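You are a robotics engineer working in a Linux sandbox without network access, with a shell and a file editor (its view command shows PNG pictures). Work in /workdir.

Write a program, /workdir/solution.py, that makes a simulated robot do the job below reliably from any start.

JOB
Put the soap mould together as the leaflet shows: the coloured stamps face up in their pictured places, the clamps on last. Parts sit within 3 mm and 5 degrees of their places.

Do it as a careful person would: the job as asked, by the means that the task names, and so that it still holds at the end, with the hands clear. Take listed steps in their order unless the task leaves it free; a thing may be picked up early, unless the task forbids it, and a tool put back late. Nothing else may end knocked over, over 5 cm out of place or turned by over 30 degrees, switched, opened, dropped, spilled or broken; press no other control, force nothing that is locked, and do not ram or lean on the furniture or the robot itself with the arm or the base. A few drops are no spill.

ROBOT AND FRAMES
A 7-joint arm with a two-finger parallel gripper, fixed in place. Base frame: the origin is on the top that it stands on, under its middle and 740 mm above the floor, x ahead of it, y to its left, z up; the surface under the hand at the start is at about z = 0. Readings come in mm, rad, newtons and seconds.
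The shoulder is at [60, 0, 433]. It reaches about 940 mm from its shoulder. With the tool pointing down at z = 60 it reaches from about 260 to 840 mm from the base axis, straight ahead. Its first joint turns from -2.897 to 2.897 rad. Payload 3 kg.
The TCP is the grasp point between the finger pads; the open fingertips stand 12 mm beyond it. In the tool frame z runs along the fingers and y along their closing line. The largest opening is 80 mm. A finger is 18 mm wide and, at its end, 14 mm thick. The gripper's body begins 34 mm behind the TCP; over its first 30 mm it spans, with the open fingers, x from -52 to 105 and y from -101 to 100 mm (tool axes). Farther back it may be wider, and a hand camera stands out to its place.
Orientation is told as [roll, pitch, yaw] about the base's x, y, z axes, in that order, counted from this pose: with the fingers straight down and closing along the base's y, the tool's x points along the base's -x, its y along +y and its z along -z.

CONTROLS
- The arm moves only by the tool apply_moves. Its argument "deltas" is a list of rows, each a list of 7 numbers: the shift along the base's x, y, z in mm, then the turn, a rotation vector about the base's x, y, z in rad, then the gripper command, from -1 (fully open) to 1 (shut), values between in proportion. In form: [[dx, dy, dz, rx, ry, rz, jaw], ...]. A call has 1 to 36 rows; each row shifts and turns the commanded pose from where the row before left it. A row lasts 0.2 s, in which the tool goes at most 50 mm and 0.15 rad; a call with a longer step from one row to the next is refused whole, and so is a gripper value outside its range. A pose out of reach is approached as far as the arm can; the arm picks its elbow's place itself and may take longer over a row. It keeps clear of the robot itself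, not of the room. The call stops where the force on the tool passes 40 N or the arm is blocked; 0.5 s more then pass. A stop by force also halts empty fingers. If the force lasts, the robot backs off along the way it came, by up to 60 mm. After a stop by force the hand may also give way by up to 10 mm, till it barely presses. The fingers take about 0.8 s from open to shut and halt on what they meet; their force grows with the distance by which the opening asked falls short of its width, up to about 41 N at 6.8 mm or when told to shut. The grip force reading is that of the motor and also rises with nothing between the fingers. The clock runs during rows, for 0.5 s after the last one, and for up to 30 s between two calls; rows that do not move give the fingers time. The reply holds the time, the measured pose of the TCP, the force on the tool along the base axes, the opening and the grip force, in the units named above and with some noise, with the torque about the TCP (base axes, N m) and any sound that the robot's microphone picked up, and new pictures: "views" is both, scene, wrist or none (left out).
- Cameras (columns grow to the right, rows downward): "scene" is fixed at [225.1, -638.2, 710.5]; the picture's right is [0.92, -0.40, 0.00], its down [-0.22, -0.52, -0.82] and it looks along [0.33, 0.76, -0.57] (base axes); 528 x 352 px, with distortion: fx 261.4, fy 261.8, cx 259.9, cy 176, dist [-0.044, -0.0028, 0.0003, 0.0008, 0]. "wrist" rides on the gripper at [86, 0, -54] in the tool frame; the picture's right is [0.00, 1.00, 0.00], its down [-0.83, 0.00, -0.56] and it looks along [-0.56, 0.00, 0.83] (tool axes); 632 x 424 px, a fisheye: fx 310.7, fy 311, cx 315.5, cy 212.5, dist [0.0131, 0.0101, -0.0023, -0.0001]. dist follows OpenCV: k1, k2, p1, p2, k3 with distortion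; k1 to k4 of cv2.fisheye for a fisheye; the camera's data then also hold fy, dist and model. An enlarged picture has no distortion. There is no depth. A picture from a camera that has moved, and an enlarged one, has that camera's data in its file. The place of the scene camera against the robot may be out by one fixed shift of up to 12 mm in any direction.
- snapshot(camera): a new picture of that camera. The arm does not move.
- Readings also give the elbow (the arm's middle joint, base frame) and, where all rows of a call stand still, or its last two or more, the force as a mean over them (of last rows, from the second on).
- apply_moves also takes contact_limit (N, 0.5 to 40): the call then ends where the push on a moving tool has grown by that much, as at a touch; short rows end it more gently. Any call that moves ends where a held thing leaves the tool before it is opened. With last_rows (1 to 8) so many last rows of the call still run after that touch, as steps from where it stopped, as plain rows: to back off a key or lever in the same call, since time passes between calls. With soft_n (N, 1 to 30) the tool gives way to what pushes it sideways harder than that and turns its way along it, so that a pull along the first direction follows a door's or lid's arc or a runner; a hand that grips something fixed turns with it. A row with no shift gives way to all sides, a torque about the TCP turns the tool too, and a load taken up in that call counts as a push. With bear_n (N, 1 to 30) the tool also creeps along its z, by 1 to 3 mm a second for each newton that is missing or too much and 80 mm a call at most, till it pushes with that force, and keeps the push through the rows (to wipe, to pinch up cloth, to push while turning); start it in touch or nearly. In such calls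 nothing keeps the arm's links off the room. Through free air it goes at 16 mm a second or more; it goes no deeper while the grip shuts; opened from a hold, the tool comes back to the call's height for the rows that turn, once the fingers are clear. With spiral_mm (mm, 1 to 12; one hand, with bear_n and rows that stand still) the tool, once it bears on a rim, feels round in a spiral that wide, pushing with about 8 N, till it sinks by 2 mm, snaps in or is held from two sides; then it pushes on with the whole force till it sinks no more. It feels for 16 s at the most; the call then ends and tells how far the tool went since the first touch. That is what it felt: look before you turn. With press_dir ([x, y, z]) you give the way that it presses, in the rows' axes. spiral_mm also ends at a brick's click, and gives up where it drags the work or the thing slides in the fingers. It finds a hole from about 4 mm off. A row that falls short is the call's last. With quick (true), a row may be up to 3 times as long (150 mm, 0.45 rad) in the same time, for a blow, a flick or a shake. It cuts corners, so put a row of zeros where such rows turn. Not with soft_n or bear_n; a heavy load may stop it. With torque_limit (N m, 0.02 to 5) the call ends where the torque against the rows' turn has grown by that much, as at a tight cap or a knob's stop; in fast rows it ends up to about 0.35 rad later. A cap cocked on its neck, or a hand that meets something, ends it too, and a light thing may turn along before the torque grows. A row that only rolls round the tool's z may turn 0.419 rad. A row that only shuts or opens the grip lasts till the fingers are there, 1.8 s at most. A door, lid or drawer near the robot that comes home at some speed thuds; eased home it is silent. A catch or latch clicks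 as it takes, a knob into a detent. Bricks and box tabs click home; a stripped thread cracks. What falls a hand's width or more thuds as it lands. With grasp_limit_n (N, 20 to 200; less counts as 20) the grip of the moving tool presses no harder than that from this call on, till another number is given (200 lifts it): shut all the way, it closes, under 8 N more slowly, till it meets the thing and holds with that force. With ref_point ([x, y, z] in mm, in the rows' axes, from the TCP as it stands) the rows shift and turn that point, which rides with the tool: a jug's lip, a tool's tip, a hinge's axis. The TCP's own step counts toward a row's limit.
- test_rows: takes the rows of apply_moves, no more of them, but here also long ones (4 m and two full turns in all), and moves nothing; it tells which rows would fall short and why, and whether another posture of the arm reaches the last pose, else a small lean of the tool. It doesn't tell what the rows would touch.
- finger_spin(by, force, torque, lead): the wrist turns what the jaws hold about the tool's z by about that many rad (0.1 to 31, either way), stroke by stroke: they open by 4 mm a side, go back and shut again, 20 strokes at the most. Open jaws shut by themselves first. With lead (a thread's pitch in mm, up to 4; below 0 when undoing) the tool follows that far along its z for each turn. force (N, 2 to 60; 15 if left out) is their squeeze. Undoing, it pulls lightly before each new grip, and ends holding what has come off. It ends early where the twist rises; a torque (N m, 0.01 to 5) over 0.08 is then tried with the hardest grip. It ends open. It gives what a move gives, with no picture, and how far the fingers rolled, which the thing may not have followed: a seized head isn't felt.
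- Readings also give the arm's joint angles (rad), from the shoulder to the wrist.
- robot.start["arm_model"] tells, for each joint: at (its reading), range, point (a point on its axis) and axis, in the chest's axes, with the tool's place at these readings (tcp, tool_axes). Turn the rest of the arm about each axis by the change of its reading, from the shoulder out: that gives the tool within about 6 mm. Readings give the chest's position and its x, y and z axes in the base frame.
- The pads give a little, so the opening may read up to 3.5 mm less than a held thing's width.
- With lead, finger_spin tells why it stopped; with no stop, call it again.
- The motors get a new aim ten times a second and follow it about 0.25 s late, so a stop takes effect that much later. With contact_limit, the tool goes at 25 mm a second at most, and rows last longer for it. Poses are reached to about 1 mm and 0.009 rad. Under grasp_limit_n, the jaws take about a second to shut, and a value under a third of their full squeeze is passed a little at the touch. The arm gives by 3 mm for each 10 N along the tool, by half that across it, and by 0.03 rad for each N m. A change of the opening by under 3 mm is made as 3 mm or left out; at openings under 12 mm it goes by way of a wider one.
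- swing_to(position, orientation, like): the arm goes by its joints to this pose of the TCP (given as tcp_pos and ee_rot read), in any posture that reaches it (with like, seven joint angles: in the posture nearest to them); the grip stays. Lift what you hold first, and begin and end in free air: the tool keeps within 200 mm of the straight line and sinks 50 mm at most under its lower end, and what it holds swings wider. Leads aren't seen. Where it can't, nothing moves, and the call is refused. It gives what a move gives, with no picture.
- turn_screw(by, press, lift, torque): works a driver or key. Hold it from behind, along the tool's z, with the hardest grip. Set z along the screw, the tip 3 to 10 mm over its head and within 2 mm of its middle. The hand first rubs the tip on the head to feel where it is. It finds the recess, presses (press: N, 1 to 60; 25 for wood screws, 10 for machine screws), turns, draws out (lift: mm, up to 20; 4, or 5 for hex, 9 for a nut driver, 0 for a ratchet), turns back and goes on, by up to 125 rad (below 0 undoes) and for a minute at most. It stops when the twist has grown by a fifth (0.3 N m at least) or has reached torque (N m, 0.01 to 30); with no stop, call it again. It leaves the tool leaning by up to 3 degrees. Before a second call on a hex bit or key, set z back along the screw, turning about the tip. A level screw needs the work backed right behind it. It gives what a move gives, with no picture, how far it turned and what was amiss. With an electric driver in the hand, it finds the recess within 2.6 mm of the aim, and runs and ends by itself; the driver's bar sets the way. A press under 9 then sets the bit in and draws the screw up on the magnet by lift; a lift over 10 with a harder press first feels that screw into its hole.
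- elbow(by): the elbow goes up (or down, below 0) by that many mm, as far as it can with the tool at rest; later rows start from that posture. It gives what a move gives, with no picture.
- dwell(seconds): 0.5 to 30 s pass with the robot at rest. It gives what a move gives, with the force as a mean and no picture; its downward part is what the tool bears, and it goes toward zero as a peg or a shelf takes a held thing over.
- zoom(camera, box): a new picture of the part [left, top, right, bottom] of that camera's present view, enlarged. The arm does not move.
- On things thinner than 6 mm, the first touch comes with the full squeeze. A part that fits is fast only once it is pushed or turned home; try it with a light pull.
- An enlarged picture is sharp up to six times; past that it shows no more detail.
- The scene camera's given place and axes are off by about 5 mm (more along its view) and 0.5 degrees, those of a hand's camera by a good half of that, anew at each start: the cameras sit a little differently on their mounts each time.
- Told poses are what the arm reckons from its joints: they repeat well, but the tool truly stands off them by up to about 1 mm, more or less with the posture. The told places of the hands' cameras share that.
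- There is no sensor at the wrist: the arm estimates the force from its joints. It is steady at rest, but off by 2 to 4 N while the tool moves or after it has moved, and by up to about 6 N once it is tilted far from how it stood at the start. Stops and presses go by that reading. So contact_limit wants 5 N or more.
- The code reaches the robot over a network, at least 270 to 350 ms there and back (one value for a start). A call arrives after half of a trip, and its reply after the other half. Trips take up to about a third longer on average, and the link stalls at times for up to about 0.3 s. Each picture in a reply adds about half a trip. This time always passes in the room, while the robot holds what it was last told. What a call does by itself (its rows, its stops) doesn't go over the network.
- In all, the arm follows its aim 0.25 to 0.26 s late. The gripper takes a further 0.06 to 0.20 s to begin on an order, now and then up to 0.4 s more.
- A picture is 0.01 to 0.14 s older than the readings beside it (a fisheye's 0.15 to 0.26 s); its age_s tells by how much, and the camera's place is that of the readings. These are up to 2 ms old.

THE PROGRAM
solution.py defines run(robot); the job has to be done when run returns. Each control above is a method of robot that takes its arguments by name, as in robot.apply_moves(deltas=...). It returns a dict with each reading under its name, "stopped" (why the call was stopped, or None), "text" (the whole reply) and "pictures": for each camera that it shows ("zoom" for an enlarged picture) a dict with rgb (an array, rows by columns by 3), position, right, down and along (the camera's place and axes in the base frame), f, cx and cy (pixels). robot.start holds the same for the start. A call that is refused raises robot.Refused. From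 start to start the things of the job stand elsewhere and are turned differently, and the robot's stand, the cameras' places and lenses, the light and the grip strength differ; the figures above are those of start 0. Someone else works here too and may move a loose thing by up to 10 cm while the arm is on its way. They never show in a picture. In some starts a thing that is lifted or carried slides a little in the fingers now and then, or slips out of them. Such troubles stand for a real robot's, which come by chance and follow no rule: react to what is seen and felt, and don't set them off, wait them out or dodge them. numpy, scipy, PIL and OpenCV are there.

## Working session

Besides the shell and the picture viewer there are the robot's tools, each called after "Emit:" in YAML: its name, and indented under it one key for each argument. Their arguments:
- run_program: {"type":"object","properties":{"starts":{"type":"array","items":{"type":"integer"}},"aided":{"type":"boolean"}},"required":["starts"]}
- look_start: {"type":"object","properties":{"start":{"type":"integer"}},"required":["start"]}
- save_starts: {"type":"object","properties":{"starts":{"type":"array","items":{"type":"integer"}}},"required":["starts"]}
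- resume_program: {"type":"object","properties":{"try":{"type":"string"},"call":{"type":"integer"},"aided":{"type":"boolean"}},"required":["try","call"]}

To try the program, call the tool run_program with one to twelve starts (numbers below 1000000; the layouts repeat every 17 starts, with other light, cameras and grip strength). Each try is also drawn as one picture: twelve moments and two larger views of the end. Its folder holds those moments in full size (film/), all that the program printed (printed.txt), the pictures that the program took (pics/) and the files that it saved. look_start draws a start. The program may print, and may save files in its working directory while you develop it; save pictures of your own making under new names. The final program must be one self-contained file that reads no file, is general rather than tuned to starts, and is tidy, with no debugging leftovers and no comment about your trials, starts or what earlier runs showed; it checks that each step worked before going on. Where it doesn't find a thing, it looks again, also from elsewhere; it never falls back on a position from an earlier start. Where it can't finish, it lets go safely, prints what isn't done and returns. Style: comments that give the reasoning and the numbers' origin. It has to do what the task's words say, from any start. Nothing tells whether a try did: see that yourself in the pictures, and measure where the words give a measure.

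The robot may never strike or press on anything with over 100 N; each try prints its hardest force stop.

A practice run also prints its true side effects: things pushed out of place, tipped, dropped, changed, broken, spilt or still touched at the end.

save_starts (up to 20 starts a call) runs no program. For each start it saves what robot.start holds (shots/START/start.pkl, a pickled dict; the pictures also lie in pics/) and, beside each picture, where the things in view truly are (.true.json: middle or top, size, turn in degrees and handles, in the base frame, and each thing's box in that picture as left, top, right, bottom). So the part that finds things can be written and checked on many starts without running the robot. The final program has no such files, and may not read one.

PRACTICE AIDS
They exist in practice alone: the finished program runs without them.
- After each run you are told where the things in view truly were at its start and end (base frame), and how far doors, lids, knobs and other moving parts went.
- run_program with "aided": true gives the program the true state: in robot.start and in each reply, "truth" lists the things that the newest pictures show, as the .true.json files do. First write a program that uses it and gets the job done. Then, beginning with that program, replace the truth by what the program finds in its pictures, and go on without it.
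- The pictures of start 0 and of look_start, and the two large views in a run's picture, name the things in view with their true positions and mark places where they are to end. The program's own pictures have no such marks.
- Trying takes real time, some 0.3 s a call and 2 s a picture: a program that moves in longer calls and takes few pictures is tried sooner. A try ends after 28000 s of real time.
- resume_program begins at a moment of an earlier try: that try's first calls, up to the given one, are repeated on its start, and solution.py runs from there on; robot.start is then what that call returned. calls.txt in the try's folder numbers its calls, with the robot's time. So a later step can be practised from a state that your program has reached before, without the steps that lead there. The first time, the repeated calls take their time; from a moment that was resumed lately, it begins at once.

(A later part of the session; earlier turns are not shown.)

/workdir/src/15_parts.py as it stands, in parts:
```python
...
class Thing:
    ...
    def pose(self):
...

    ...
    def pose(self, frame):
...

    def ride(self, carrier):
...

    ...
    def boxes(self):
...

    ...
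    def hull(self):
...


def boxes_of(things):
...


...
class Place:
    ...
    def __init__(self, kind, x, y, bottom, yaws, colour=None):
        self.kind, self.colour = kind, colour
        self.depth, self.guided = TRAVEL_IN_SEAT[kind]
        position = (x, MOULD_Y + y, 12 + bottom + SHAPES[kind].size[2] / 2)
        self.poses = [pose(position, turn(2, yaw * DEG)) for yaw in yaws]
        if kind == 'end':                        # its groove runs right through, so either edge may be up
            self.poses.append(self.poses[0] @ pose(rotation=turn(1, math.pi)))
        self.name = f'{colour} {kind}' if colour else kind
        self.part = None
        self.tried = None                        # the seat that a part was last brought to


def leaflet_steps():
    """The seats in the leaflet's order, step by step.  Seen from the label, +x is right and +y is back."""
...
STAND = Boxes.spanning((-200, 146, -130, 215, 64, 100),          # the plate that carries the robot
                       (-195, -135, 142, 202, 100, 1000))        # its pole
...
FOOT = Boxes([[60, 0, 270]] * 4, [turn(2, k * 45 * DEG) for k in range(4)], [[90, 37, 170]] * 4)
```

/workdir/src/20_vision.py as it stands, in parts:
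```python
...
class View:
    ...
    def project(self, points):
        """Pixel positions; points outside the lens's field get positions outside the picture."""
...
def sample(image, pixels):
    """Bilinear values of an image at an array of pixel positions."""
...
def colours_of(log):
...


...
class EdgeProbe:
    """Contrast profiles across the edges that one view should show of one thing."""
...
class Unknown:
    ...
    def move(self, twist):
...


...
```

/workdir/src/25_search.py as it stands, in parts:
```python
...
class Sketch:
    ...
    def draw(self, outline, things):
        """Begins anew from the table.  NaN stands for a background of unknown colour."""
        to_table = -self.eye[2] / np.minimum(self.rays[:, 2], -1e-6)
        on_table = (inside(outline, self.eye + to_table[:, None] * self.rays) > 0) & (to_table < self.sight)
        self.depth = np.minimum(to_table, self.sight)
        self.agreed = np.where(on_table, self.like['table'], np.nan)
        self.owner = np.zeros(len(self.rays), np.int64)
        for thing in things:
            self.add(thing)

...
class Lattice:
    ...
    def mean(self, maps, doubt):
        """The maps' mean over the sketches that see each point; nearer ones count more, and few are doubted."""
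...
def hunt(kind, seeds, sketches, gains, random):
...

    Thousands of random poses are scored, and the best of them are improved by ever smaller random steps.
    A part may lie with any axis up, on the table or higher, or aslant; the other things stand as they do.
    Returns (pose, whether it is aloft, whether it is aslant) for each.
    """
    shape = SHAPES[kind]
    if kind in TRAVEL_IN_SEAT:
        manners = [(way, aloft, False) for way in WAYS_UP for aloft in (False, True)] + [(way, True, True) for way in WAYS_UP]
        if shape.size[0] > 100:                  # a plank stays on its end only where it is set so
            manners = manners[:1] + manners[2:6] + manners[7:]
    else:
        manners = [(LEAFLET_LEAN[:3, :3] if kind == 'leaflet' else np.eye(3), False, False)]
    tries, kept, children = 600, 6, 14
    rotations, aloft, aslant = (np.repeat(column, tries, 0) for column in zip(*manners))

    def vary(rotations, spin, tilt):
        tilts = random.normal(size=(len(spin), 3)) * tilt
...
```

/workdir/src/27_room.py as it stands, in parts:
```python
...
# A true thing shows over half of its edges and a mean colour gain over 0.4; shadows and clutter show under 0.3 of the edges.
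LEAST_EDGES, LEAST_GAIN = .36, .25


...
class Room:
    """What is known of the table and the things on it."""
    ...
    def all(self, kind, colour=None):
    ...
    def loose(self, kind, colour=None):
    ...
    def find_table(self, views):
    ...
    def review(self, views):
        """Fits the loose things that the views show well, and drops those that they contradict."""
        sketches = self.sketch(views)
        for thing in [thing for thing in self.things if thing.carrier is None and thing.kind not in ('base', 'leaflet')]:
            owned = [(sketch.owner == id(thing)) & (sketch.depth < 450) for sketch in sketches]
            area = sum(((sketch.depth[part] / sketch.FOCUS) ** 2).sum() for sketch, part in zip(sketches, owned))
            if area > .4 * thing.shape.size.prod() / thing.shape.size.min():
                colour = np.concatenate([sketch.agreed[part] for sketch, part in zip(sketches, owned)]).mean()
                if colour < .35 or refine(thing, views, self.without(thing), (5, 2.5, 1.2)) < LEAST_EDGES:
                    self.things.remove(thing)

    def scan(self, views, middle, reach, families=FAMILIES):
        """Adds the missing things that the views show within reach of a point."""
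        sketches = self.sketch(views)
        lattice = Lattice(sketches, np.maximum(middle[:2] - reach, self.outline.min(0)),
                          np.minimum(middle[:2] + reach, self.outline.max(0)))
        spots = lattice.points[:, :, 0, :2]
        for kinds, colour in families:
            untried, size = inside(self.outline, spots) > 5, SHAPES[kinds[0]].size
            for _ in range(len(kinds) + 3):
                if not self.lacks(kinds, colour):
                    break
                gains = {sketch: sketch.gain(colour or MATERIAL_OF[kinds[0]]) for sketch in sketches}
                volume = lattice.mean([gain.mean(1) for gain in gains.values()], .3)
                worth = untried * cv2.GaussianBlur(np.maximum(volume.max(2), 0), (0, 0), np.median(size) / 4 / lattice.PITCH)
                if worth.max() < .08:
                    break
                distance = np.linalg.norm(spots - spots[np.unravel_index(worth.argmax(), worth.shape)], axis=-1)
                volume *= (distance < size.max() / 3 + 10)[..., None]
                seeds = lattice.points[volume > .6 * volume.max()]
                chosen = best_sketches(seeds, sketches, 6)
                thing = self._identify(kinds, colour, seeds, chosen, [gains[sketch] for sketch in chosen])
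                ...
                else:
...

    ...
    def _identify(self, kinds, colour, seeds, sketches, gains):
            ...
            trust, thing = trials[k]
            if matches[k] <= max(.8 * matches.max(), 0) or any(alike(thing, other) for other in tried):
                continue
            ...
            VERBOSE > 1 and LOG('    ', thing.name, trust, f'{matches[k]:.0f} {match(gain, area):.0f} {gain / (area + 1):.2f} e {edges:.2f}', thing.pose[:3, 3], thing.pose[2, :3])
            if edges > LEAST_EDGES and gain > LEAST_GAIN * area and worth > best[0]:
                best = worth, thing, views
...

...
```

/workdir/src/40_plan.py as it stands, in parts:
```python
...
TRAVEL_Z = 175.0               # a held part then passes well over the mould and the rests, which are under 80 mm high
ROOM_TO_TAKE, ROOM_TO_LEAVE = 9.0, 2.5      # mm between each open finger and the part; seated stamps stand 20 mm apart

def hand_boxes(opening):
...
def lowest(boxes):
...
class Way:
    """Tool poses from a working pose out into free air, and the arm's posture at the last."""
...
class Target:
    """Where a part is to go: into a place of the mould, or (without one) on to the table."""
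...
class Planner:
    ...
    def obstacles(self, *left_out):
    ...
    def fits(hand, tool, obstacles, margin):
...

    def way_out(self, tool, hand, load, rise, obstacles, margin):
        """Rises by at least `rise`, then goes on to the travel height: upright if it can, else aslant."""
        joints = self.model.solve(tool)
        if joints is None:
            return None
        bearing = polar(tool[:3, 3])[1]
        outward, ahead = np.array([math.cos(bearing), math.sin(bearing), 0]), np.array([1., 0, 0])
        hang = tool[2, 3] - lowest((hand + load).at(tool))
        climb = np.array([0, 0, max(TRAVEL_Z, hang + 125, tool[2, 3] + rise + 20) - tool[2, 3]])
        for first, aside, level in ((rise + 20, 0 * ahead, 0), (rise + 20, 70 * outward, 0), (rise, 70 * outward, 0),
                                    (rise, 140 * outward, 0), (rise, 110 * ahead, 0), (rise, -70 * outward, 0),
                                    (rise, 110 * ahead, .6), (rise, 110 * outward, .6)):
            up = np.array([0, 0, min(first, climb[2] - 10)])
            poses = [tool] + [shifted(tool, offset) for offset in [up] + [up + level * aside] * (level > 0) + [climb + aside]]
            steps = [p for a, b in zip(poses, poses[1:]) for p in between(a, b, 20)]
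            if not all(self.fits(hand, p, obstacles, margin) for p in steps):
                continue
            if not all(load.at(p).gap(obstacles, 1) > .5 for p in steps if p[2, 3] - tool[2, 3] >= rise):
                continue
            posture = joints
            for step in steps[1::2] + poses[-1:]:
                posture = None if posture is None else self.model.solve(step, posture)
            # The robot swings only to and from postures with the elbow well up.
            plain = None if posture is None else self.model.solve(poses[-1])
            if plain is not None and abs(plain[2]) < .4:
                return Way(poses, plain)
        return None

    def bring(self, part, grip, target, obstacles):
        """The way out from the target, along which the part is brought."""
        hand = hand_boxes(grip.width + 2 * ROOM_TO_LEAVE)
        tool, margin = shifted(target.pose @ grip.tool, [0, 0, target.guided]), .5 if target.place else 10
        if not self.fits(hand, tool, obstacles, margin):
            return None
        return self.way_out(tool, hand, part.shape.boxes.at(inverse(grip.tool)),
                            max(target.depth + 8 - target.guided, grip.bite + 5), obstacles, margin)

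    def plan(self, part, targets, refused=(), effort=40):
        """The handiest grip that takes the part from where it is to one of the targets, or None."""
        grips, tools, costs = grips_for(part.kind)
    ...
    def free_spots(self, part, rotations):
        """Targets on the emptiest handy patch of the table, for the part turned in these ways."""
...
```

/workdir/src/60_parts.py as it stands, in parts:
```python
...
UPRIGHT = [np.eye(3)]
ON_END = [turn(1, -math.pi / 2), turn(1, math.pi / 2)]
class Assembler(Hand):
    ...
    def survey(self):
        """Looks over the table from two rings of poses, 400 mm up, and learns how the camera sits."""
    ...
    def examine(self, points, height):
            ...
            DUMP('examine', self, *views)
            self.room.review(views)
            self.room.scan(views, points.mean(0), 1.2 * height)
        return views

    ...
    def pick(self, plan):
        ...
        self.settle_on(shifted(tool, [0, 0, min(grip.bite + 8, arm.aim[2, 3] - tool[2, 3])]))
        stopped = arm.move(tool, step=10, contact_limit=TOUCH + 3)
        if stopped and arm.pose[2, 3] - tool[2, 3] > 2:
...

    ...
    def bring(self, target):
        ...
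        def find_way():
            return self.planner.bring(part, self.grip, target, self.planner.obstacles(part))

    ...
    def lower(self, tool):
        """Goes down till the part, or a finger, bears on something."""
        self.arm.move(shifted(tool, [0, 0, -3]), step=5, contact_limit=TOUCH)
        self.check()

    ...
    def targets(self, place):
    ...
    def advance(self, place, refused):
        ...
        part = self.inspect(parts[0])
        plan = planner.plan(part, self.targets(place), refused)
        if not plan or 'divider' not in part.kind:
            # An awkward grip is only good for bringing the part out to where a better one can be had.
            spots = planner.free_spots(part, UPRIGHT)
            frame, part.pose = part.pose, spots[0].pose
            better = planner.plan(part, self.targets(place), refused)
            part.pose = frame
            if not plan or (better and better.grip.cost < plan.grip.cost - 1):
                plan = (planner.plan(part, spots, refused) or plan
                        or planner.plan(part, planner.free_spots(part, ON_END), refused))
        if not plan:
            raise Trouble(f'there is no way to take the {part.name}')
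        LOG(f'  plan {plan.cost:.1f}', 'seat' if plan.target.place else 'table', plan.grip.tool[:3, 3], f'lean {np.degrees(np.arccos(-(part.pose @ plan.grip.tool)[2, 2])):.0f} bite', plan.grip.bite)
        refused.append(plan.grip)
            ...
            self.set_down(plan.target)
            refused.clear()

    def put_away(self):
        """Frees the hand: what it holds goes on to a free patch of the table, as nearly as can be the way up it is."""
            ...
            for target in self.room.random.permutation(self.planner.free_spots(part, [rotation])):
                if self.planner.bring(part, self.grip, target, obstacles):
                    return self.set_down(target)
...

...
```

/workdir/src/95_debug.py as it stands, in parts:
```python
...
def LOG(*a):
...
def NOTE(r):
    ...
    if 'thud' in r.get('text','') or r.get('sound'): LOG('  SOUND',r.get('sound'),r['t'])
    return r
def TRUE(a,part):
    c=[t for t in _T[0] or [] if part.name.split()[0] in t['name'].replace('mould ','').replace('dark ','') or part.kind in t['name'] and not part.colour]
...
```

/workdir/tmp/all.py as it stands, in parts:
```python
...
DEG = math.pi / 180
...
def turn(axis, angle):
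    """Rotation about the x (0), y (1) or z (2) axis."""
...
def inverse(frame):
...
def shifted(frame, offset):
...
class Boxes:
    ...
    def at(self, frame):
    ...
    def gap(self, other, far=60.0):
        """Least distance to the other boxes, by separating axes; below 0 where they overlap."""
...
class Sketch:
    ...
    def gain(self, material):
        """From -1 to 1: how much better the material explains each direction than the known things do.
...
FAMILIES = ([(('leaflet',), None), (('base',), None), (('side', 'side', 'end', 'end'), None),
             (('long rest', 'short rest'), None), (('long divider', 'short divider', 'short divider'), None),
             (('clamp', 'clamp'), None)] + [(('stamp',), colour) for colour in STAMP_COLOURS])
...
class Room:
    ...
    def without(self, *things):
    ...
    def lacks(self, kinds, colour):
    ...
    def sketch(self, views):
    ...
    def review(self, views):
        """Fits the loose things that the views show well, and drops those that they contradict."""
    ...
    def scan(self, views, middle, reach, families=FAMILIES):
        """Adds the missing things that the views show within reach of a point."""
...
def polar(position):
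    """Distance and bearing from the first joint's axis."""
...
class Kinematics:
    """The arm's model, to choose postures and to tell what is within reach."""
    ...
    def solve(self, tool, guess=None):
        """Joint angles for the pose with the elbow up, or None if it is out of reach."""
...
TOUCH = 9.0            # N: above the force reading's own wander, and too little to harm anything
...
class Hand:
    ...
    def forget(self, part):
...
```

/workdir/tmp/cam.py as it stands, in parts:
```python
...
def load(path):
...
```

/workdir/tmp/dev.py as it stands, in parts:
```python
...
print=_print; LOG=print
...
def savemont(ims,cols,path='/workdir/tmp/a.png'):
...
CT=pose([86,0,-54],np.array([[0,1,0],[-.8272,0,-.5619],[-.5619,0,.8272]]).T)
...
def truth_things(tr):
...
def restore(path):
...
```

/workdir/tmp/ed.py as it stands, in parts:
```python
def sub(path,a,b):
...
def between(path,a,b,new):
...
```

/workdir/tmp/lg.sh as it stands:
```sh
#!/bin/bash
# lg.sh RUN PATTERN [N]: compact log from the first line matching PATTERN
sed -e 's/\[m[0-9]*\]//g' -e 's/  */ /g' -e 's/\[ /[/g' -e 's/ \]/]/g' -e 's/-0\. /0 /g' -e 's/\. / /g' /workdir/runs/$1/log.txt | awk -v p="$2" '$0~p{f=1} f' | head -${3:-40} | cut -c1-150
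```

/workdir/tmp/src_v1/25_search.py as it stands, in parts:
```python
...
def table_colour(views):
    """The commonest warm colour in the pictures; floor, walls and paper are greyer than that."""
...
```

Emit:
run_program:
  starts: [85,87,91,94]
  aided: true

```text
start 85: the program ran to its end; ended at 403 s after 208 calls; force stops 0; side effects: stamp lavender is still touched; picture: runs/022_start85/film.png
truly, at the start (base frame, mm): pink soap stamp middle [484.0, 113.0, 6.0], turned 141.0 degrees; orange soap stamp middle [264.0, 9.0, 6.0], turned 97.0 degrees; yellow soap stamp middle [331.0, -27.0, 6.0], turned -4.0 degrees; green soap stamp middle [196.0, -200.0, 6.0], turned -67.0 degrees; purple soap stamp middle [671.0, -72.0, 6.0], turned 134.0 degrees; blue soap stamp middle [378.0, -266.0, 6.0], turned -57.0 degrees; dark mould clamp middle [183.0, 459.0, 14.0], turned 78.0 degrees; dark mould clamp middle [526.0, 484.0, 14.0], turned 86.0 degrees; long divider middle [372.0, 534.0, 29.0], turned -82.0 degrees; mould side middle [419.0, 540.0, 33.0], turned -82.0 degrees; mould side middle [467.0, 547.0, 33.0], turned 98.0 degrees; short divider middle [395.0, -93.0, 29.0], turned -101.0 degrees; short divider middle [436.0, -100.0, 29.0], turned -101.0 degrees; mould end middle [478.0, -108.0, 29.0], turned -101.0 degrees; mould end middle [519.0, -116.0, 29.0], turned -101.0 degrees; leaflet middle [653.0, 230.0, 133.0], turned -90.0 degrees
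truly, at the end (base frame, mm): pink soap stamp middle [326.0, 256.0, 26.0], turned -90.0 degrees; orange soap stamp middle [326.0, 200.0, 26.0], turned -90.0 degrees; yellow soap stamp middle [326.0, 144.0, 26.0], turned -90.0 degrees; green soap stamp middle [250.0, 256.0, 26.0], turned -90.0 degrees; purple soap stamp middle [552.0, -345.0, 165.0], turned -125.0 degrees; blue soap stamp middle [378.0, -266.0, 6.0], turned -57.0 degrees; dark mould clamp middle [183.0, 459.0, 14.0], turned 78.0 degrees; dark mould clamp middle [526.0, 484.0, 14.0], turned 86.0 degrees; long divider middle [372.0, 534.0, 29.0], turned -82.0 degrees; mould side middle [419.0, 540.0, 33.0], turned -82.0 degrees; mould side middle [467.0, 547.0, 33.0], turned 98.0 degrees; short divider middle [395.0, -93.0, 29.0], turned -101.0 degrees; short divider middle [436.0, -100.0, 29.0], turned -101.0 degrees; mould end middle [478.0, -108.0, 29.0], turned -101.0 degrees; mould end middle [519.0, -116.0, 29.0], turned -101.0 degrees; slotted rest middle [457.0, -104.0, 10.0], turned -101.0 degrees
green stamp: the green stamp is not under the hand
green stamp: the green stamp is not where it was
purple stamp: the purple stamp has slid too far in the fingers
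purple stamp: there is nowhere to put the purple stamp
purple stamp: there is nowhere to put the purple stamp
purple stamp: there is nowhere to put the purple stamp
purple stamp: there is nowhere to put the purple stamp
purple stamp: there is nowhere to put the purple stamp
purple stamp: there is nowhere to put the purple stamp
purple stamp: there is nowhere to put the purple stamp
not done: purple stamp

start 87: the program ran to its end; ended at 696 s after 352 calls; force stops 0; side effects: none; picture: runs/022_start87/film.png
truly, at the start (base frame, mm): pink soap stamp middle [544.0, -109.0, 6.0], turned 136.0 degrees; orange soap stamp middle [213.0, 45.0, 6.0], turned -164.0 degrees; yellow soap stamp middle [251.0, -49.0, 6.0], turned -2.0 degrees; green soap stamp middle [280.0, -192.0, 6.0], turned 48.0 degrees; purple soap stamp middle [259.0, -367.0, 6.0], turned -166.0 degrees; blue soap stamp middle [197.0, -147.0, 6.0], turned -147.0 degrees; dark mould clamp middle [648.0, 232.0, 20.0], turned -144.0 degrees; dark mould clamp middle [676.0, 193.0, 20.0], turned -144.0 degrees; long divider middle [705.0, 155.0, 29.0], turned -144.0 degrees; mould side middle [733.0, 116.0, 33.0], turned -144.0 degrees; mould side middle [762.0, 78.0, 33.0], turned 36.0 degrees; short divider middle [329.0, -237.0, 29.0], turned -135.0 degrees; short divider middle [359.0, -267.0, 29.0], turned -135.0 degrees; mould end middle [398.0, -154.0, 23.0], turned -41.0 degrees; mould end middle [472.0, -436.0, 23.0], turned -31.0 degrees; soap mould base middle [449.0, 46.0, 12.0], turned -135.0 degrees
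truly, at the end (base frame, mm): pink soap stamp middle [517.0, 57.0, 26.0], turned -135.0 degrees; orange soap stamp middle [478.0, 17.0, 26.0], turned -135.0 degrees; green soap stamp middle [463.0, 110.0, 26.0], turned -135.0 degrees; purple soap stamp middle [424.0, 71.0, 26.0], turned -135.0 degrees; blue soap stamp middle [385.0, 31.0, 26.0], turned -135.0 degrees; dark mould clamp middle [648.0, 232.0, 20.0], turned -144.0 degrees; dark mould clamp middle [676.0, 193.0, 20.0], turned -144.0 degrees; long divider middle [705.0, 155.0, 29.0], turned -144.0 degrees; mould side middle [395.0, 101.0, 43.0], turned -135.0 degrees; mould side middle [508.0, -13.0, 43.0], turned 45.0 degrees; short divider middle [329.0, -237.0, 29.0], turned -135.0 degrees; short divider middle [359.0, -267.0, 29.0], turned -135.0 degrees; mould end middle [389.0, -18.0, 47.0], turned -45.0 degrees; mould end middle [514.0, 106.0, 47.0], turned 135.0 degrees
long divider: the long divider is not where it was
long divider: the long divider is not where it was
long divider: the long divider is not where it was
long divider: the long divider is not where it was
long divider: the long divider is not where it was
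long divider: the long divider is not where it was
long divider: there is no way to take the long divider
long divider: the long divider is not where it was
not done: long divider

start 91: the program ran to its end; ended at 1093 s after 490 calls; force stops 6, the hardest at 65 N; side effects: none; picture: runs/022_start91/film.png
truly, at the start (base frame, mm): pink soap stamp middle [586.0, 86.0, 6.0], turned -14.0 degrees; orange soap stamp middle [204.0, 147.0, 6.0], turned -80.0 degrees; yellow soap stamp middle [240.0, 28.0, 6.0], turned 83.0 degrees; green soap stamp middle [263.0, -116.0, 6.0], turned 132.0 degrees; purple soap stamp middle [255.0, 89.0, 6.0], turned -86.0 degrees; blue soap stamp middle [386.0, 205.0, 6.0], turned -23.0 degrees; dark mould clamp middle [73.0, 585.0, 14.0], turned -31.0 degrees; dark mould clamp middle [445.0, 610.0, 14.0], turned 101.0 degrees; long divider middle [266.0, 656.0, 29.0], turned -74.0 degrees; mould side middle [312.0, 669.0, 33.0], turned -74.0 degrees; mould side middle [358.0, 682.0, 33.0], turned 106.0 degrees; short divider middle [352.0, 61.0, 29.0], turned -92.0 degrees; short divider middle [394.0, 59.0, 29.0], turned -92.0 degrees; mould end middle [450.0, 272.0, 23.0], turned 94.0 degrees; mould end middle [478.0, 56.0, 29.0], turned -92.0 degrees; soap mould base middle [235.0, 350.0, 12.0], turned -90.0 degrees
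truly, at the end (base frame, mm): pink soap stamp middle [276.0, 405.0, 26.0], turned -90.0 degrees; orange soap stamp middle [276.0, 350.0, 26.0], turned -90.0 degrees; yellow soap stamp middle [276.0, 294.0, 26.0], turned -90.0 degrees; green soap stamp middle [200.0, 406.0, 26.0], turned -90.0 degrees; purple soap stamp middle [200.0, 350.0, 26.0], turned -90.0 degrees; blue soap stamp middle [201.0, 294.0, 26.0], turned 90.0 degrees; dark mould clamp middle [73.0, 585.0, 14.0], turned -31.0 degrees; long divider middle [265.0, 656.0, 29.0], turned -74.0 degrees; mould side middle [481.0, -197.0, 27.0], turned -25.0 degrees; mould side middle [318.0, 350.0, 43.0], turned 90.0 degrees; short divider middle [352.0, 61.0, 29.0], turned -92.0 degrees; short divider middle [394.0, 59.0, 29.0], turned -92.0 degrees; mould end middle [478.0, 56.0, 29.0], turned -92.0 degrees; slotted rest middle [415.0, 59.0, 10.0], turned -92.0 degrees
green stamp: the green stamp has slid too far in the fingers
side: the side is not where it was
not done: side

start 94: the program ran to its end; ended at 446 s after 209 calls; force stops 1, the hardest at 40 N; side effects: none; picture: runs/022_start94/film.png
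truly, at the start (base frame, mm): pink soap stamp middle [238.0, -127.0, 6.0], turned -153.0 degrees; orange soap stamp middle [263.0, 12.0, 6.0], turned -167.0 degrees; yellow soap stamp middle [527.0, -283.0, 6.0], turned -101.0 degrees; green soap stamp middle [188.0, -187.0, 6.0], turned -82.0 degrees; purple soap stamp middle [350.0, -39.0, 6.0], turned -132.0 degrees; blue soap stamp middle [492.0, -161.0, 6.0], turned 37.0 degrees; dark mould clamp middle [588.0, 461.0, 14.0], turned -137.0 degrees; dark mould clamp middle [689.0, 270.0, 20.0], turned -110.0 degrees; long divider middle [734.0, 254.0, 29.0], turned -110.0 degrees; mould side middle [779.0, 237.0, 33.0], turned -110.0 degrees; mould side middle [824.0, 221.0, 33.0], turned 70.0 degrees; short divider middle [329.0, -166.0, 29.0], turned -135.0 degrees; short divider middle [359.0, -196.0, 29.0], turned -135.0 degrees; mould end middle [584.0, 2.0, 23.0], turned 68.0 degrees; mould end middle [418.0, -255.0, 29.0], turned -135.0 degrees; slotted rest middle [373.0, -211.0, 10.0], turned -135.0 degrees
truly, at the end (base frame, mm): pink soap stamp middle [518.0, 127.0, 26.0], turned -135.0 degrees; orange soap stamp middle [478.0, 87.0, 26.0], turned -135.0 degrees; yellow soap stamp middle [527.0, -283.0, 6.0], turned -101.0 degrees; green soap stamp middle [188.0, -187.0, 6.0], turned -82.0 degrees; purple soap stamp middle [350.0, -39.0, 6.0], turned -132.0 degrees; blue soap stamp middle [492.0, -161.0, 6.0], turned 37.0 degrees; dark mould clamp middle [588.0, 461.0, 14.0], turned -137.0 degrees; dark mould clamp middle [689.0, 270.0, 20.0], turned -110.0 degrees; long divider middle [734.0, 254.0, 29.0], turned -110.0 degrees; mould side middle [779.0, 237.0, 33.0], turned -110.0 degrees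; mould side middle [824.0, 221.0, 33.0], turned 70.0 degrees; short divider middle [329.0, -166.0, 29.0], turned -135.0 degrees; short divider middle [359.0, -196.0, 29.0], turned -135.0 degrees; mould end middle [584.0, 2.0, 23.0], turned 68.0 degrees; mould end middle [418.0, -255.0, 29.0], turned -135.0 degrees; slotted rest middle [373.0, -211.0, 10.0], turned -135.0 degrees
pink stamp: the pink stamp slipped out
yellow stamp: no clear way
yellow stamp: no clear way
yellow stamp: no clear way
yellow stamp: no clear way
yellow stamp: no clear way
yellow stamp: no clear way
yellow stamp: no clear way
yellow stamp: no clear way
not done: yellow stamp
```

```bash
cd /workdir; tmp/lg.sh 022_start85 "^purple" 14; echo -----; tmp/lg.sh 022_start94 "^orange" 400 | grep -v "true-est\|hover" | head -24; echo ----; tmp/lg.sh 022_start91 "^green" 400 | grep "plan\|!!\|peck\|^[a-z]" | cut -c1-120 | head -50
```

```text
purple stamp t=365
[d35] inspect 0.77 [671 -72.2 5.8] up [0 0 1.] [0 0.5 0.4 0.1 0.1 0.]
 true-est [-0.1 -0.2 0.2] tilt 0 est 0.2
 plan 4.2 table [12.1 0 9.9] lean 20 bite 10
[d36] near 0.85 [-1.1 -0.4 -0.2 0 -0.2 -0.1]
 width 35.0
[d37] held 0.82 [0.3 -0.6 1.5 0 0.3 0.5]
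 true-est [1 0.7 -1.2] tilt 0 est 0.2
!! purple stamp: the purple stamp has slid too far in the fingers
!! purple stamp: there is nowhere to put the purple stamp
!! purple stamp: there is nowhere to put the purple stamp
!! purple stamp: there is nowhere to put the purple stamp
!! purple stamp: there is nowhere to put the purple stamp
!! purple stamp: there is nowhere to put the purple stamp
-----
orange stamp t=198
[d14] inspect 0.79 [262.9 12.4 5.6] up [0 0 1.] [-0.5 -0.3 0.5 -0.2 0 0.3]
 plan 4.4 table [0 2.1 9.9] lean 20 bite 10
[d15] near 0.87 [0 0.3 -0.5 0.1 0 -0.1]
 width 55.0
[d16] held 0.78 [-0.2 0.7 -0.6 -0.8 0 -0.]
[d17] inspect 0.87 [327.2 380.6 5.4] up [0 0 1.] [0.5 -0.4 -0.2 0.1 0 0.1]
 plan 3.5 seat [-1 0 12.9] lean 10 bite 6
[d18] near 0.77 [1.2 0.1 -0.5 0 0.1 -0.1]
 width 35.1
[d19] held 0.84 [0 0.1 0.3 -0.1 0.3 -0.3]
 base 0.66 [0 0.2 0.3 -0.1 0 -0.]
[d20] held 0.83 [-0.9 0 0.4 0.2 0 0.1]
[d21] held 0.79 [0.1 -0.3 0 -0.1 -0.5 0.]
 peck (0, 0) short -0.3 above -0.1 beside 1.2 [1.2 -0.2 -0.3 0 -0.2 -0.1] stop [-1 0.9 1.4]
[d22] confirm orange stamp 0.66 above/beside [-0.3 0.3]
yellow stamp t=279
[d23] inspect 0.63 [528.1 -283.6 4.9] up [0 0 1.] [-1.9 0.5 -1.2 -179.7 -0.4 -0.1]
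 plan 8.8 table [0 -13.9 14.5] lean 40 bite 6
!! yellow stamp: no clear way
[d24] inspect 0.87 [527.9 -283.9 5.4] up [0 0 1.] [-0.2 -0.3 0.5 -0.2 0.2 -0.1]
 plan 12.0 table [0 -13.9 10.5] lean 40 bite 10
!! yellow stamp: no clear way
[d25] inspect 0.87 [528.1 -283.9 5.3] up [0 0 1.] [0.2 0.1 -0.1 0 0 0.]
----
green stamp t=301
 plan 4.9 table [0 2.1 13.9] lean 20 bite 6
!! green stamp: the green stamp has slid too far in the fingers
 plan 3.2 seat [0 0 11.5] lean 0 bite 6
 peck (0, 0) short -1.1 above -1.0 beside 0.3 [-0.2 -0.2 -1.2 0.1 -0.3 -0.] stop [1.1 -0.6 0.3]
purple stamp t=400
 plan 4.3 seat [2.1 0 13.9] lean 20 bite 6
 peck (0, 0) short -0.6 above -0.4 beside 0.3 [-0.2 0 -0.5 -0.1 0.2 0.] None [0.6 -1.6 7.2]
blue stamp t=445
 plan 6.3 table [0 -12.1 14.9] lean 20 bite 5
 plan 3.2 seat [0 0 11.5] lean 0 bite 6
 peck (0, 0) short -0.5 above 0.3 beside 0.4 [0.2 0.2 -0.1 0.3 -0.6 0.1] stop [0.9 -2 0.6]
side t=528
[d58][d59][d60]!! side: the side is not where it was
 plan 1.3 seat [-1 0 20.4] lean 10 bite 20
 peck (0, 0) short 0.6 above 1.3 beside 0.9 [-0.1 -0.4 0.9 0 0.1 0.2] stop [1 0.4 -0.3]
side t=621
 plan 1.0 table [0 0 19.] lean 0 bite 20
 plan 1.0 table [0 0 19.] lean 0 bite 20
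 plan 1.0 table [0 0 19.] lean 0 bite 20
 plan 1.0 table [0 0 19.] lean 0 bite 20
 plan 1.0 table [0 0 19.] lean 0 bite 20
 plan 1.0 table [0 0 19.] lean 0 bite 20
 plan 1.0 table [0 0 19.] lean 0 bite 20
 plan 1.0 table [0 0 19.] lean 0 bite 20
!! not done: side
```

```bash
cd /workdir && tmp/lg.sh 022_start87 "^long" 6; grep -n "stop" runs/022_start91/calls.txt | head -5 | cut -c1-200; cat > tmp/t7.py <<'EOF'
# t7.py RUN d : redo review+scan of an 'examine' dump
exec(open('/workdir/tmp/dev.py').read())
VERBOSE=int(os.environ.get('VB',1))
a,vs=restore(f'runs/{sys.argv[1]}/d{sys.argv[2]}'); R=a.room
for t in R.things: t.score=1 if t.carrier or t.kind=='base' else .5
old=list(R.things); print('lacks',[c or k[0] for k,c in FAMILIES if R.lacks(k,c)])
R.review(vs); print('dropped',[(t.name,t.pose[:3,3].round()) for t in old if t not in R.things])
mid=np.array([float(x) for x in sys.argv[3:5]]+[0]); R.scan(vs,mid,260)
ims=[]
for v in vs:
    im=v.rgb.copy()
    for t in R.things:
        p=EdgeProbe(t,v,boxes_of(R.without(t)),1)
        if p.count:
            for q in p.pixels: cv2.circle(im,tuple(int(round(x*8)) for x in q),7,(0,0,255) if t in old else (0,255,0),-1,cv2.LINE_AA,3)
    ims.append(im)
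savemont(ims,2)
EOF
d=$(tmp/lg.sh 022_start87 "^long" 2 | tail -1 | sed 's/^\[d\([0-9]*\).*/\1/'); VB=2 python3 tmp/t7.py 022_start87 $d 705 155 | head -24 | cut -c1-170
```

```text
long divider t=604
[d65]!! long divider: the long divider is not where it was
[d66]!! long divider: the long divider is not where it was
[d67]!! long divider: the long divider is not where it was
[d68]!! long divider: the long divider is not where it was
[d69]!! long divider: the long divider is not where it was
lacks ['long divider']
dropped []
     short divider 0.94 9 9 0.50 e 0.70 [571.6  153.    13.44] [-0.01  1.    0.01]
     long divider 0.94 9 8 0.49 e 0.73 [565.59 145.27  13.4 ] [-0.01  1.    0.01]
     long divider 1.0 8 4 0.27 e 0.71 [583.82 167.22   2.01] [ 0.  1. -0.]
     short divider 0.8899999999999999 7 7 0.55 e 0.79 [571.53 167.42  51.56] [-0.44  0.69  0.57]
  ? long divider [561. 179.  33.] 44 9 ('long divider', array([566., 145.,  13.]), 0.33)
```

View /workdir/tmp/a.png

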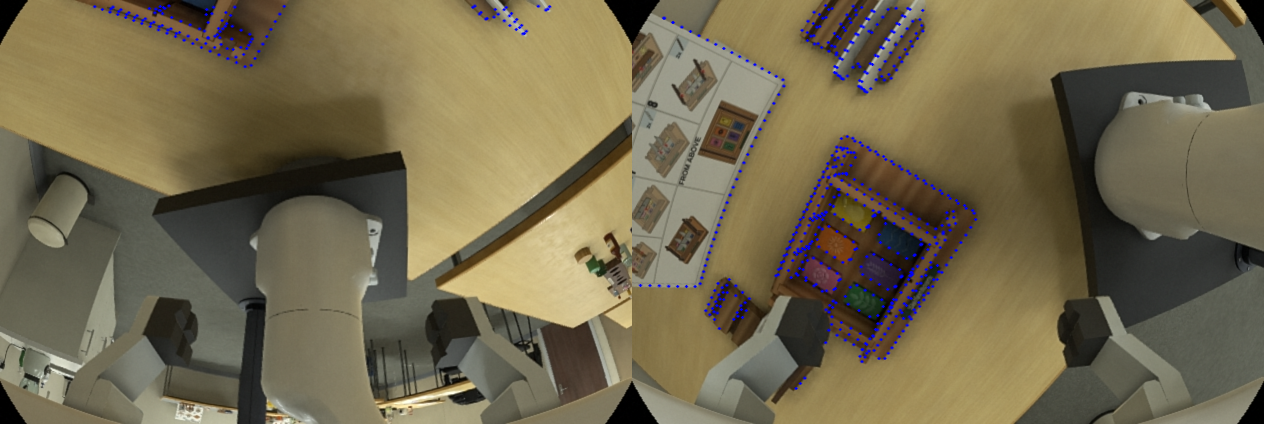

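```bash
cd /workdir && cat > tmp/t6.py <<'EOF'
exec(open('/workdir/tmp/dev.py').read())
last=None
for d in range(2,75):
    s=pickle.load(open(f'runs/022_start87/d{d}.pkl','rb')); L=[(t[2][:3,3].round().tolist(),t[2][2,:3].round(1).tolist()) for t in s['things'] if t[0]=='long divider']
    key=[np.round(np.array(l[0])/15).tolist() for l in L]
    if key!=last: print(d,s['tag'],L)
    last=key
a,vs=restore('runs/022_start87/d1'); sk=a.room.sketch(vs); ims=[]
g=[(s.gain('white')[:,0].clip(0)*(np.linalg.norm((s.eye+s.rays*s.depth[:,None])[:,:2],axis=1)<260)).sum() for s in sk]
for k in np.argsort(g)[::-1][:3]:
    s=sk[k]; px=vs[k].project(s.eye+100*s.rays); im=sample(vs[k].rgb,px); G=s.gain('white')[:,0]
    m=(G>.5)&(np.linalg.norm((s.eye+s.rays*s.depth[:,None])[:,:2],axis=1)<260)
    print(k,m.sum(),np.percentile((colours_of(sample(vs[k].log,px))-a.camera.table)[m],[10,50,90],axis=0).round(2).tolist() if m.any() else '')
    im2=im.copy(); im2[G>.5]=(0,255,255); ims+= [im.reshape(232,340,3),im2.reshape(232,340,3)]
savemont(ims,4)
EOF
python3 tmp/t6.py; grep -c . runs/022_start91/calls.txt; grep -i "force\|stop" runs/022_start91/calls.txt | head -3
```

```text
2 examine [([703.0, 155.0, 36.0], [0.0, 0.0, -1.0])]
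3 near []
9 near [([330.0, -250.0, 23.0], [-0.0, -0.0, -1.0])]
18 near [([372.0, -202.0, 86.0], [1.0, 0.0, -0.0])]
24 near [([105.0, -11.0, 86.0], [1.0, 0.0, 0.0])]
65 examine []
490Traceback (most recent call last):
  File "/workdir/tmp/t6.py", line 4, in <module>
    s=pickle.load(open(f'runs/022_start87/d{d}.pkl','rb')); L=[(t[2][:3,3].round().tolist(),t[2][2,:3].round(1).tolist()) for t in s['things'] if t[0]=='long divider']
                  ~~~~^^^^^^^^^^^^^^^^^^^^^^^^^^^^^^^^^^^
FileNotFoundError: [Errno 2] No such file or directory: 'runs/022_start87/d73.pkl'
```

View /workdir/tmp/a.png

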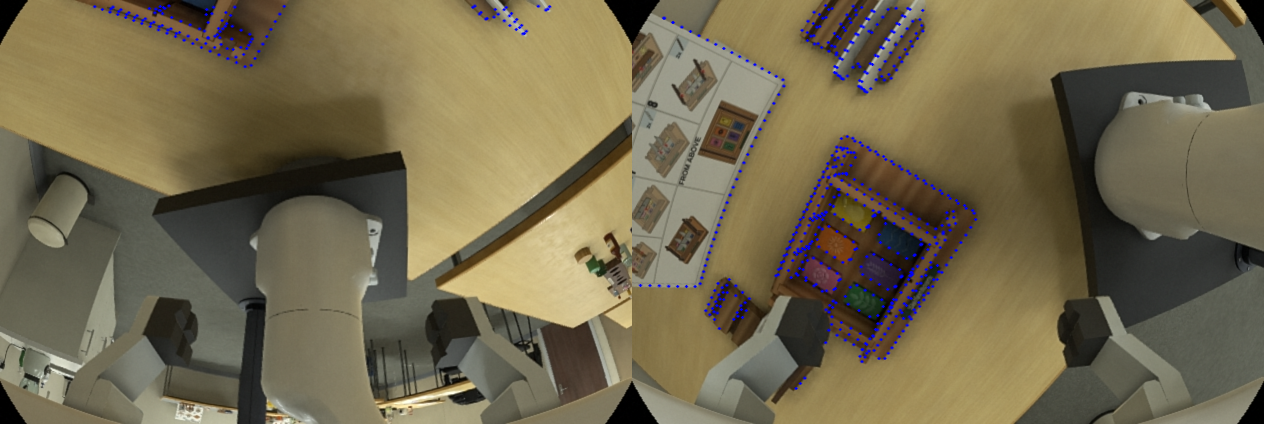

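```bash
cd /workdir && sed -i 's/range(2,75)/range(2,3)/; s#restore(.runs/022_start87/d1.); sk#restore("runs/022_start87/d23"); vs+=restore("runs/022_start87/d65")[1]; vs+=restore("runs/022_start87/d66")[1]; sk#' tmp/t6.py && python3 tmp/t6.py; head -3 runs/022_start91/calls.txt; sed -n '/^side t=621/,$p' runs/022_start91/log.txt | head -14 | cut -c1-140
```

```text
2 examine [([703.0, 155.0, 36.0], [0.0, 0.0, -1.0])]
1 1101 [[-0.07, -0.2, -0.97], [-0.04, -0.13, 0.06], [-0.03, -0.1, 0.33]]
5 641 [[-0.08, -0.22, -0.66], [-0.07, -0.19, -0.53], [-0.06, -0.17, -0.5]]
2 58 [[-0.07, -0.2, -1.11], [-0.07, -0.19, -1.09], [-0.05, -0.18, -1.06]]
1 1.1 s apply_moves
2 3.9 s swing_to
3 4.3 s snapshot
side t=621
[d69]  inspect 0.70 [311.1 669.8  33.8] up [0. 0. 1.] [-0.1 -0.   0.5  0.1 -0.2 -0. ]
    true-est [ 1.   0.7 -0.8] tilt 0 est 0.3
  plan 1.0 table [ 0.  0. 19.] lean 0 bite 20
[d70]  near 0.82 [-0.5  0.  -0.1 -0.   0.  -0. ]
  width 12.1
[d71]  held 0.87 [-0.4  0.  -0.3 -0.1  0.5 -0.3]
    true-est [-0.4 -0.   0.1] tilt 0 est 0.4
[d72]  inspect 0.75 [ 539.2 -174.5   27.4] up [-0.  0.  1.] [-0.4 -0.4  0.2  0.   0.   0.1]
    true-est [-0.  -0.5 -0.4] tilt 0 est 0.2
  plan 1.0 table [ 0.  0. 19.] lean 0 bite 20
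[d73]  near 0.83 [ 0.7 -0.1 -0.3 -0.  -0.1 -0. ]
  width 12.1
[d74]  held 0.88 [ 0.2 -0.1  0.1 -0.   0.  -0. ]
```

View /workdir/tmp/a.png

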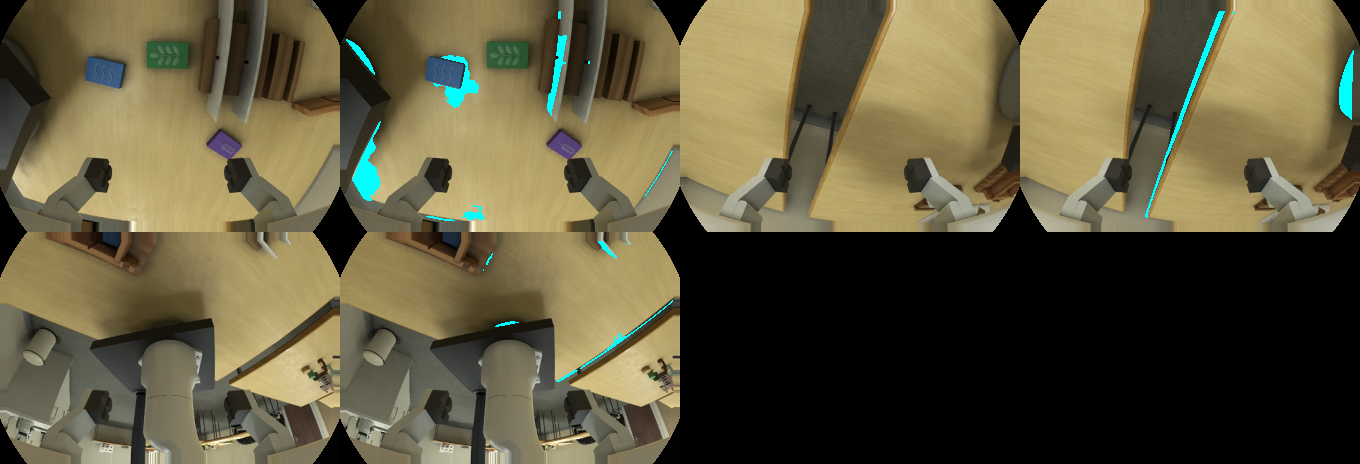

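```bash
cd /workdir && python3 - <<'EOF'
exec(open('/workdir/tmp/ed.py').read())
sub('25_search.py',"self.eye + to_table[:, None] * self.rays) > 0)","self.eye + to_table[:, None] * self.rays) > 15)")
between('25_search.py',"        if shape.size[0] > 100:","    else:",'''        if shape.size[0] > 100:                  # a plank stays on its end only where it is set so, a divider not even then
            manners = manners[:int(shape.size[1] > 10)] + manners[2:6] + manners[7:]
''')
sub('27_room.py',"LEAST_EDGES, LEAST_GAIN = .36, .25","LEAST_EDGES, LEAST_GAIN = .36, .25\nLEAST_MATCH = 27       # what a third of a stamp's top gives; less is glare, or a corner of something")
sub('27_room.py',"if matches[k] <= max(.8 * matches.max(), 0) or","if matches[k] < max(.8 * matches.max(), LEAST_MATCH) or")
sub('27_room.py',"gain > LEAST_GAIN * area and worth > best[0]:","gain > LEAST_GAIN * area and worth > best[0] and thing.hull.gap(STAND + FOOT, 0) > -3:")
sub('27_room.py',"and drops those that they contradict.\"\"\"\n        sketches = self.sketch(views)","and returns those that they contradict.\"\"\"\n        sketches, gone = self.sketch(views), []")
sub('27_room.py',"""(5, 2.5, 1.2)) < LEAST_EDGES:
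                    self.things.remove(thing)
""","""(7, 3.5, 1.5)) < LEAST_EDGES:
                    gone.append(thing)
        return gone
""")
sub('60_parts.py',"""            self.room.review(views)
            self.room.scan(views, points.mean(0), 1.2 * height)
""","""            for thing in self.room.review(views):
                LOG('  gone', thing.name, thing.pose[:3, 3])
                self.forget(thing)
            self.room.scan(views, points.mean(0), 430)
""")
sub('27_room.py',"for _ in range(len(kinds) + 3):","for _ in range(len(kinds) + 4):")
# planner
between('40_plan.py',"    def way_out","    def plan(",'''    def way_out(self, tool, hand, load, rise, obstacles, margin):
        """Rises by at least `rise`, then goes on into free air at the travel height: upright if it can, else aslant."""
        joints = self.model.solve(tool)
        if joints is None:
            return None
        body, bearing = hand + load, polar(tool[:3, 3])[1]
        hang = tool[2, 3] - lowest(body.at(tool))
        climb = np.array([0, 0, max(TRAVEL_Z, hang + 125, tool[2, 3] + rise + 20) - tool[2, 3]])
        asides = [turn(2, bearing + angle * DEG) @ [length, 0, 0] for length in (70, 140) for angle in (0, 180, -50, 50, -100, 100)]
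        for first, aside, level in ([(rise + 20, aside, 0) for aside in [np.zeros(3)] + asides[:2]]
                                    + [(rise, aside, level) for level in (0, .6) for aside in asides]):
            up = np.array([0, 0, min(first, climb[2] - 10)])
            poses = [tool] + [shifted(tool, offset) for offset in [up] + [up + level * aside] * (level > 0) + [climb + aside]]
            if body.at(poses[-1]).gap(obstacles, FREE_AIR + 1) < FREE_AIR:
                continue
            steps = [p for a, b in zip(poses, poses[1:]) for p in between(a, b, 20)]
            if not all(self.fits(hand, p, obstacles, margin) for p in steps):
                continue
            if not all(load.at(p).gap(obstacles, 1) > .5 for p in steps if p[2, 3] - tool[2, 3] >= rise):
                continue
            posture = joints
            for step in steps[1::2] + poses[-1:]:
                posture = None if posture is None else self.model.solve(step, posture)
            # The robot swings only to and from postures with the elbow well up.
            plain = None if posture is None else self.model.solve(poses[-1])
            if plain is not None and abs(plain[2]) < .4:
                return Way(poses, plain)
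        return None

    def bring(self, part, grip, target, obstacles, slack=0.0):
        """The way out from the target, along which the part is brought; it may be let go higher by the slack."""
        hand, high = hand_boxes(grip.width + 2 * ROOM_TO_LEAVE), target.guided + slack
        tool, margin = shifted(target.pose @ grip.tool, [0, 0, high]), .5 if target.place else 10
        if not self.fits(hand, tool, obstacles, margin):
            return None
        return self.way_out(tool, hand, part.shape.boxes.at(inverse(grip.tool)),
                            max(target.depth + 8 - high, grip.bite + 5), obstacles, margin)

''')
sub('40_plan.py',"ROOM_TO_TAKE, ROOM","FREE_AIR = 25.0                # mm all round the hand where a swing begins or ends\nROOM_TO_TAKE, ROOM")
sub('60_parts.py',"return self.planner.bring(part, self.grip, target, self.planner.obstacles(part))","return self.planner.bring(part, self.grip, target, self.planner.obstacles(part), 1.5 if target.place else 5)")
sub('60_parts.py',"if self.planner.bring(part, self.grip, target, obstacles):","if self.planner.bring(part, self.grip, target, obstacles, 5):")
sub('60_parts.py',"self.arm.move(shifted(tool, [0, 0, -3]), step=5, contact_limit=TOUCH)","self.arm.move(shifted(tool, [0, 0, -3]), step=2.5, contact_limit=TOUCH)")
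sub('60_parts.py',"stopped = arm.move(tool, step=10, contact_limit=TOUCH + 3)","stopped = arm.move(tool, step=3, contact_limit=TOUCH + 3)")
between('60_parts.py',"        plan = planner.plan(part, self.targets(place), refused)\n        if not plan or","        if not plan:\n            raise",'''        plan = planner.plan(part, self.targets(place), refused)
        if not plan or ('divider' not in part.kind and plan.grip.cost > 2 and not place.eased):
            # An awkward grip is only good for bringing the part out to where a better one can be had.
            spots, frame = [], part.pose
            for spot in planner.free_spots(part, UPRIGHT):
                part.pose = spot.pose
                better = planner.plan(part, self.targets(place), refused)
                if better and (not plan or better.grip.cost < plan.grip.cost - 1):
                    spots.append(spot)
            part.pose = frame
            plan = (planner.plan(part, spots, refused) or plan
                    or planner.plan(part, planner.free_spots(part, ON_END), refused))
''')
sub('60_parts.py',"""            refused.clear()
""","""            refused.clear()
            place.eased = True
""")
sub('15_parts.py',"""        self.tried = None """,""" 
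        self.eased = False                       # whether a part was set down for it, to get a better grip
        self.tried = None """.replace(" \n","",1))
sub('95_debug.py',"    return r\n","    if r.get('stopped') and 'contact' not in r['stopped'] and 'touch' not in r['stopped']: LOG('  STOP',r['stopped'][:90],np.array(r['tcp_pos']))\n    return r\n")
EOF
cat > tmp/pl.py <<'EOF'
# plans every pick of a layout from the truth: prints direct cost, or how it would be moved first
exec(open('/workdir/tmp/dev.py').read())
for n in map(int,sys.argv[1:]):
    vs,tr,st=survey(n); vs[0].camera.table=table_colour(vs); R=Room(); R.find_table(vs); R.things=truth_things(tr)
    P=Planner(Kinematics(st),R,CT); base=R.all('base')[0]; out=[]; t0=time.time()
    for place in [p for s in leaflet_steps() for p in s]:
        T=[Target(base.pose@s,place) for s in place.poses]; parts=R.loose(place.kind,place.colour)
        if not parts: out.append(place.name+' ABSENT'); continue
        plans=[P.plan(p,T) for p in parts]; k=int(np.argmin([p.cost if p else 99 for p in plans])); part,plan=parts[k],plans[k]
        if not plan:
            q=P.plan(part,P.free_spots(part,UPRIGHT)); e=q or P.plan(part,P.free_spots(part,ON_END))
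            out.append(f'{place.name} '+(f'via table {q.cost:.0f}' if q else f'via end {e.cost:.0f}' if e else 'NOPICK'))
            part.pose=P.free_spots(part,UPRIGHT)[0].pose
            if not any(setattr(part,'pose',s.pose) or P.plan(part,T) for s in P.free_spots(part,UPRIGHT)): out[-1]+=' NOSEAT'
        elif plan.grip.cost>(4.5 if place.kind=='stamp' else 3.5): out.append(f'{place.name} {plan.grip.cost:.0f}')
        part.pose=(plan.target.pose if plan else T[0].pose); part.ride(base)
    print(n%17,f'{time.time()-t0:.0f}s',out,flush=True)
EOF
./build.sh; tmp/par.sh tmp/pl.py 17 18 19 20 21 22 23 24 25 26 27 28 29 30 31 32 33
```

```text
0 2s ['orange stamp 6', 'green stamp 5', 'purple stamp 5', 'clamp 5']
1 1s ['blue stamp 5', 'side 4']
2 1s ['orange stamp 5', 'yellow stamp 5']
3 125s ['orange stamp 6', 'yellow stamp 5', 'purple stamp 5', 'blue stamp 5', 'end via end 6', 'clamp via table 3 NOSEAT']
4 2s ['green stamp NOPICK', 'blue stamp 5']
5 1s ['purple stamp 5', 'blue stamp 5', 'clamp 5']
6 1s ['yellow stamp 6', 'green stamp 5', 'blue stamp 6', 'end 6', 'clamp 8']
7 2s ['orange stamp NOPICK', 'yellow stamp 7', 'blue stamp 8']
8 1s ['purple stamp 5', 'blue stamp 5']
9 1s ['orange stamp 5', 'yellow stamp 7', 'blue stamp 5']
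10 2s ['orange stamp 5', 'clamp 10']
11 2s ['pink stamp 6', 'yellow stamp NOPICK', 'blue stamp 6']
12 21s ['blue stamp 5']
13 1s ['pink stamp 5', 'clamp 8']
14 1s ['orange stamp 5', 'purple stamp 5', 'blue stamp 7']
15 1s ['orange stamp 8', 'yellow stamp 5', 'end 6']
16 1s ['orange stamp 7']
```

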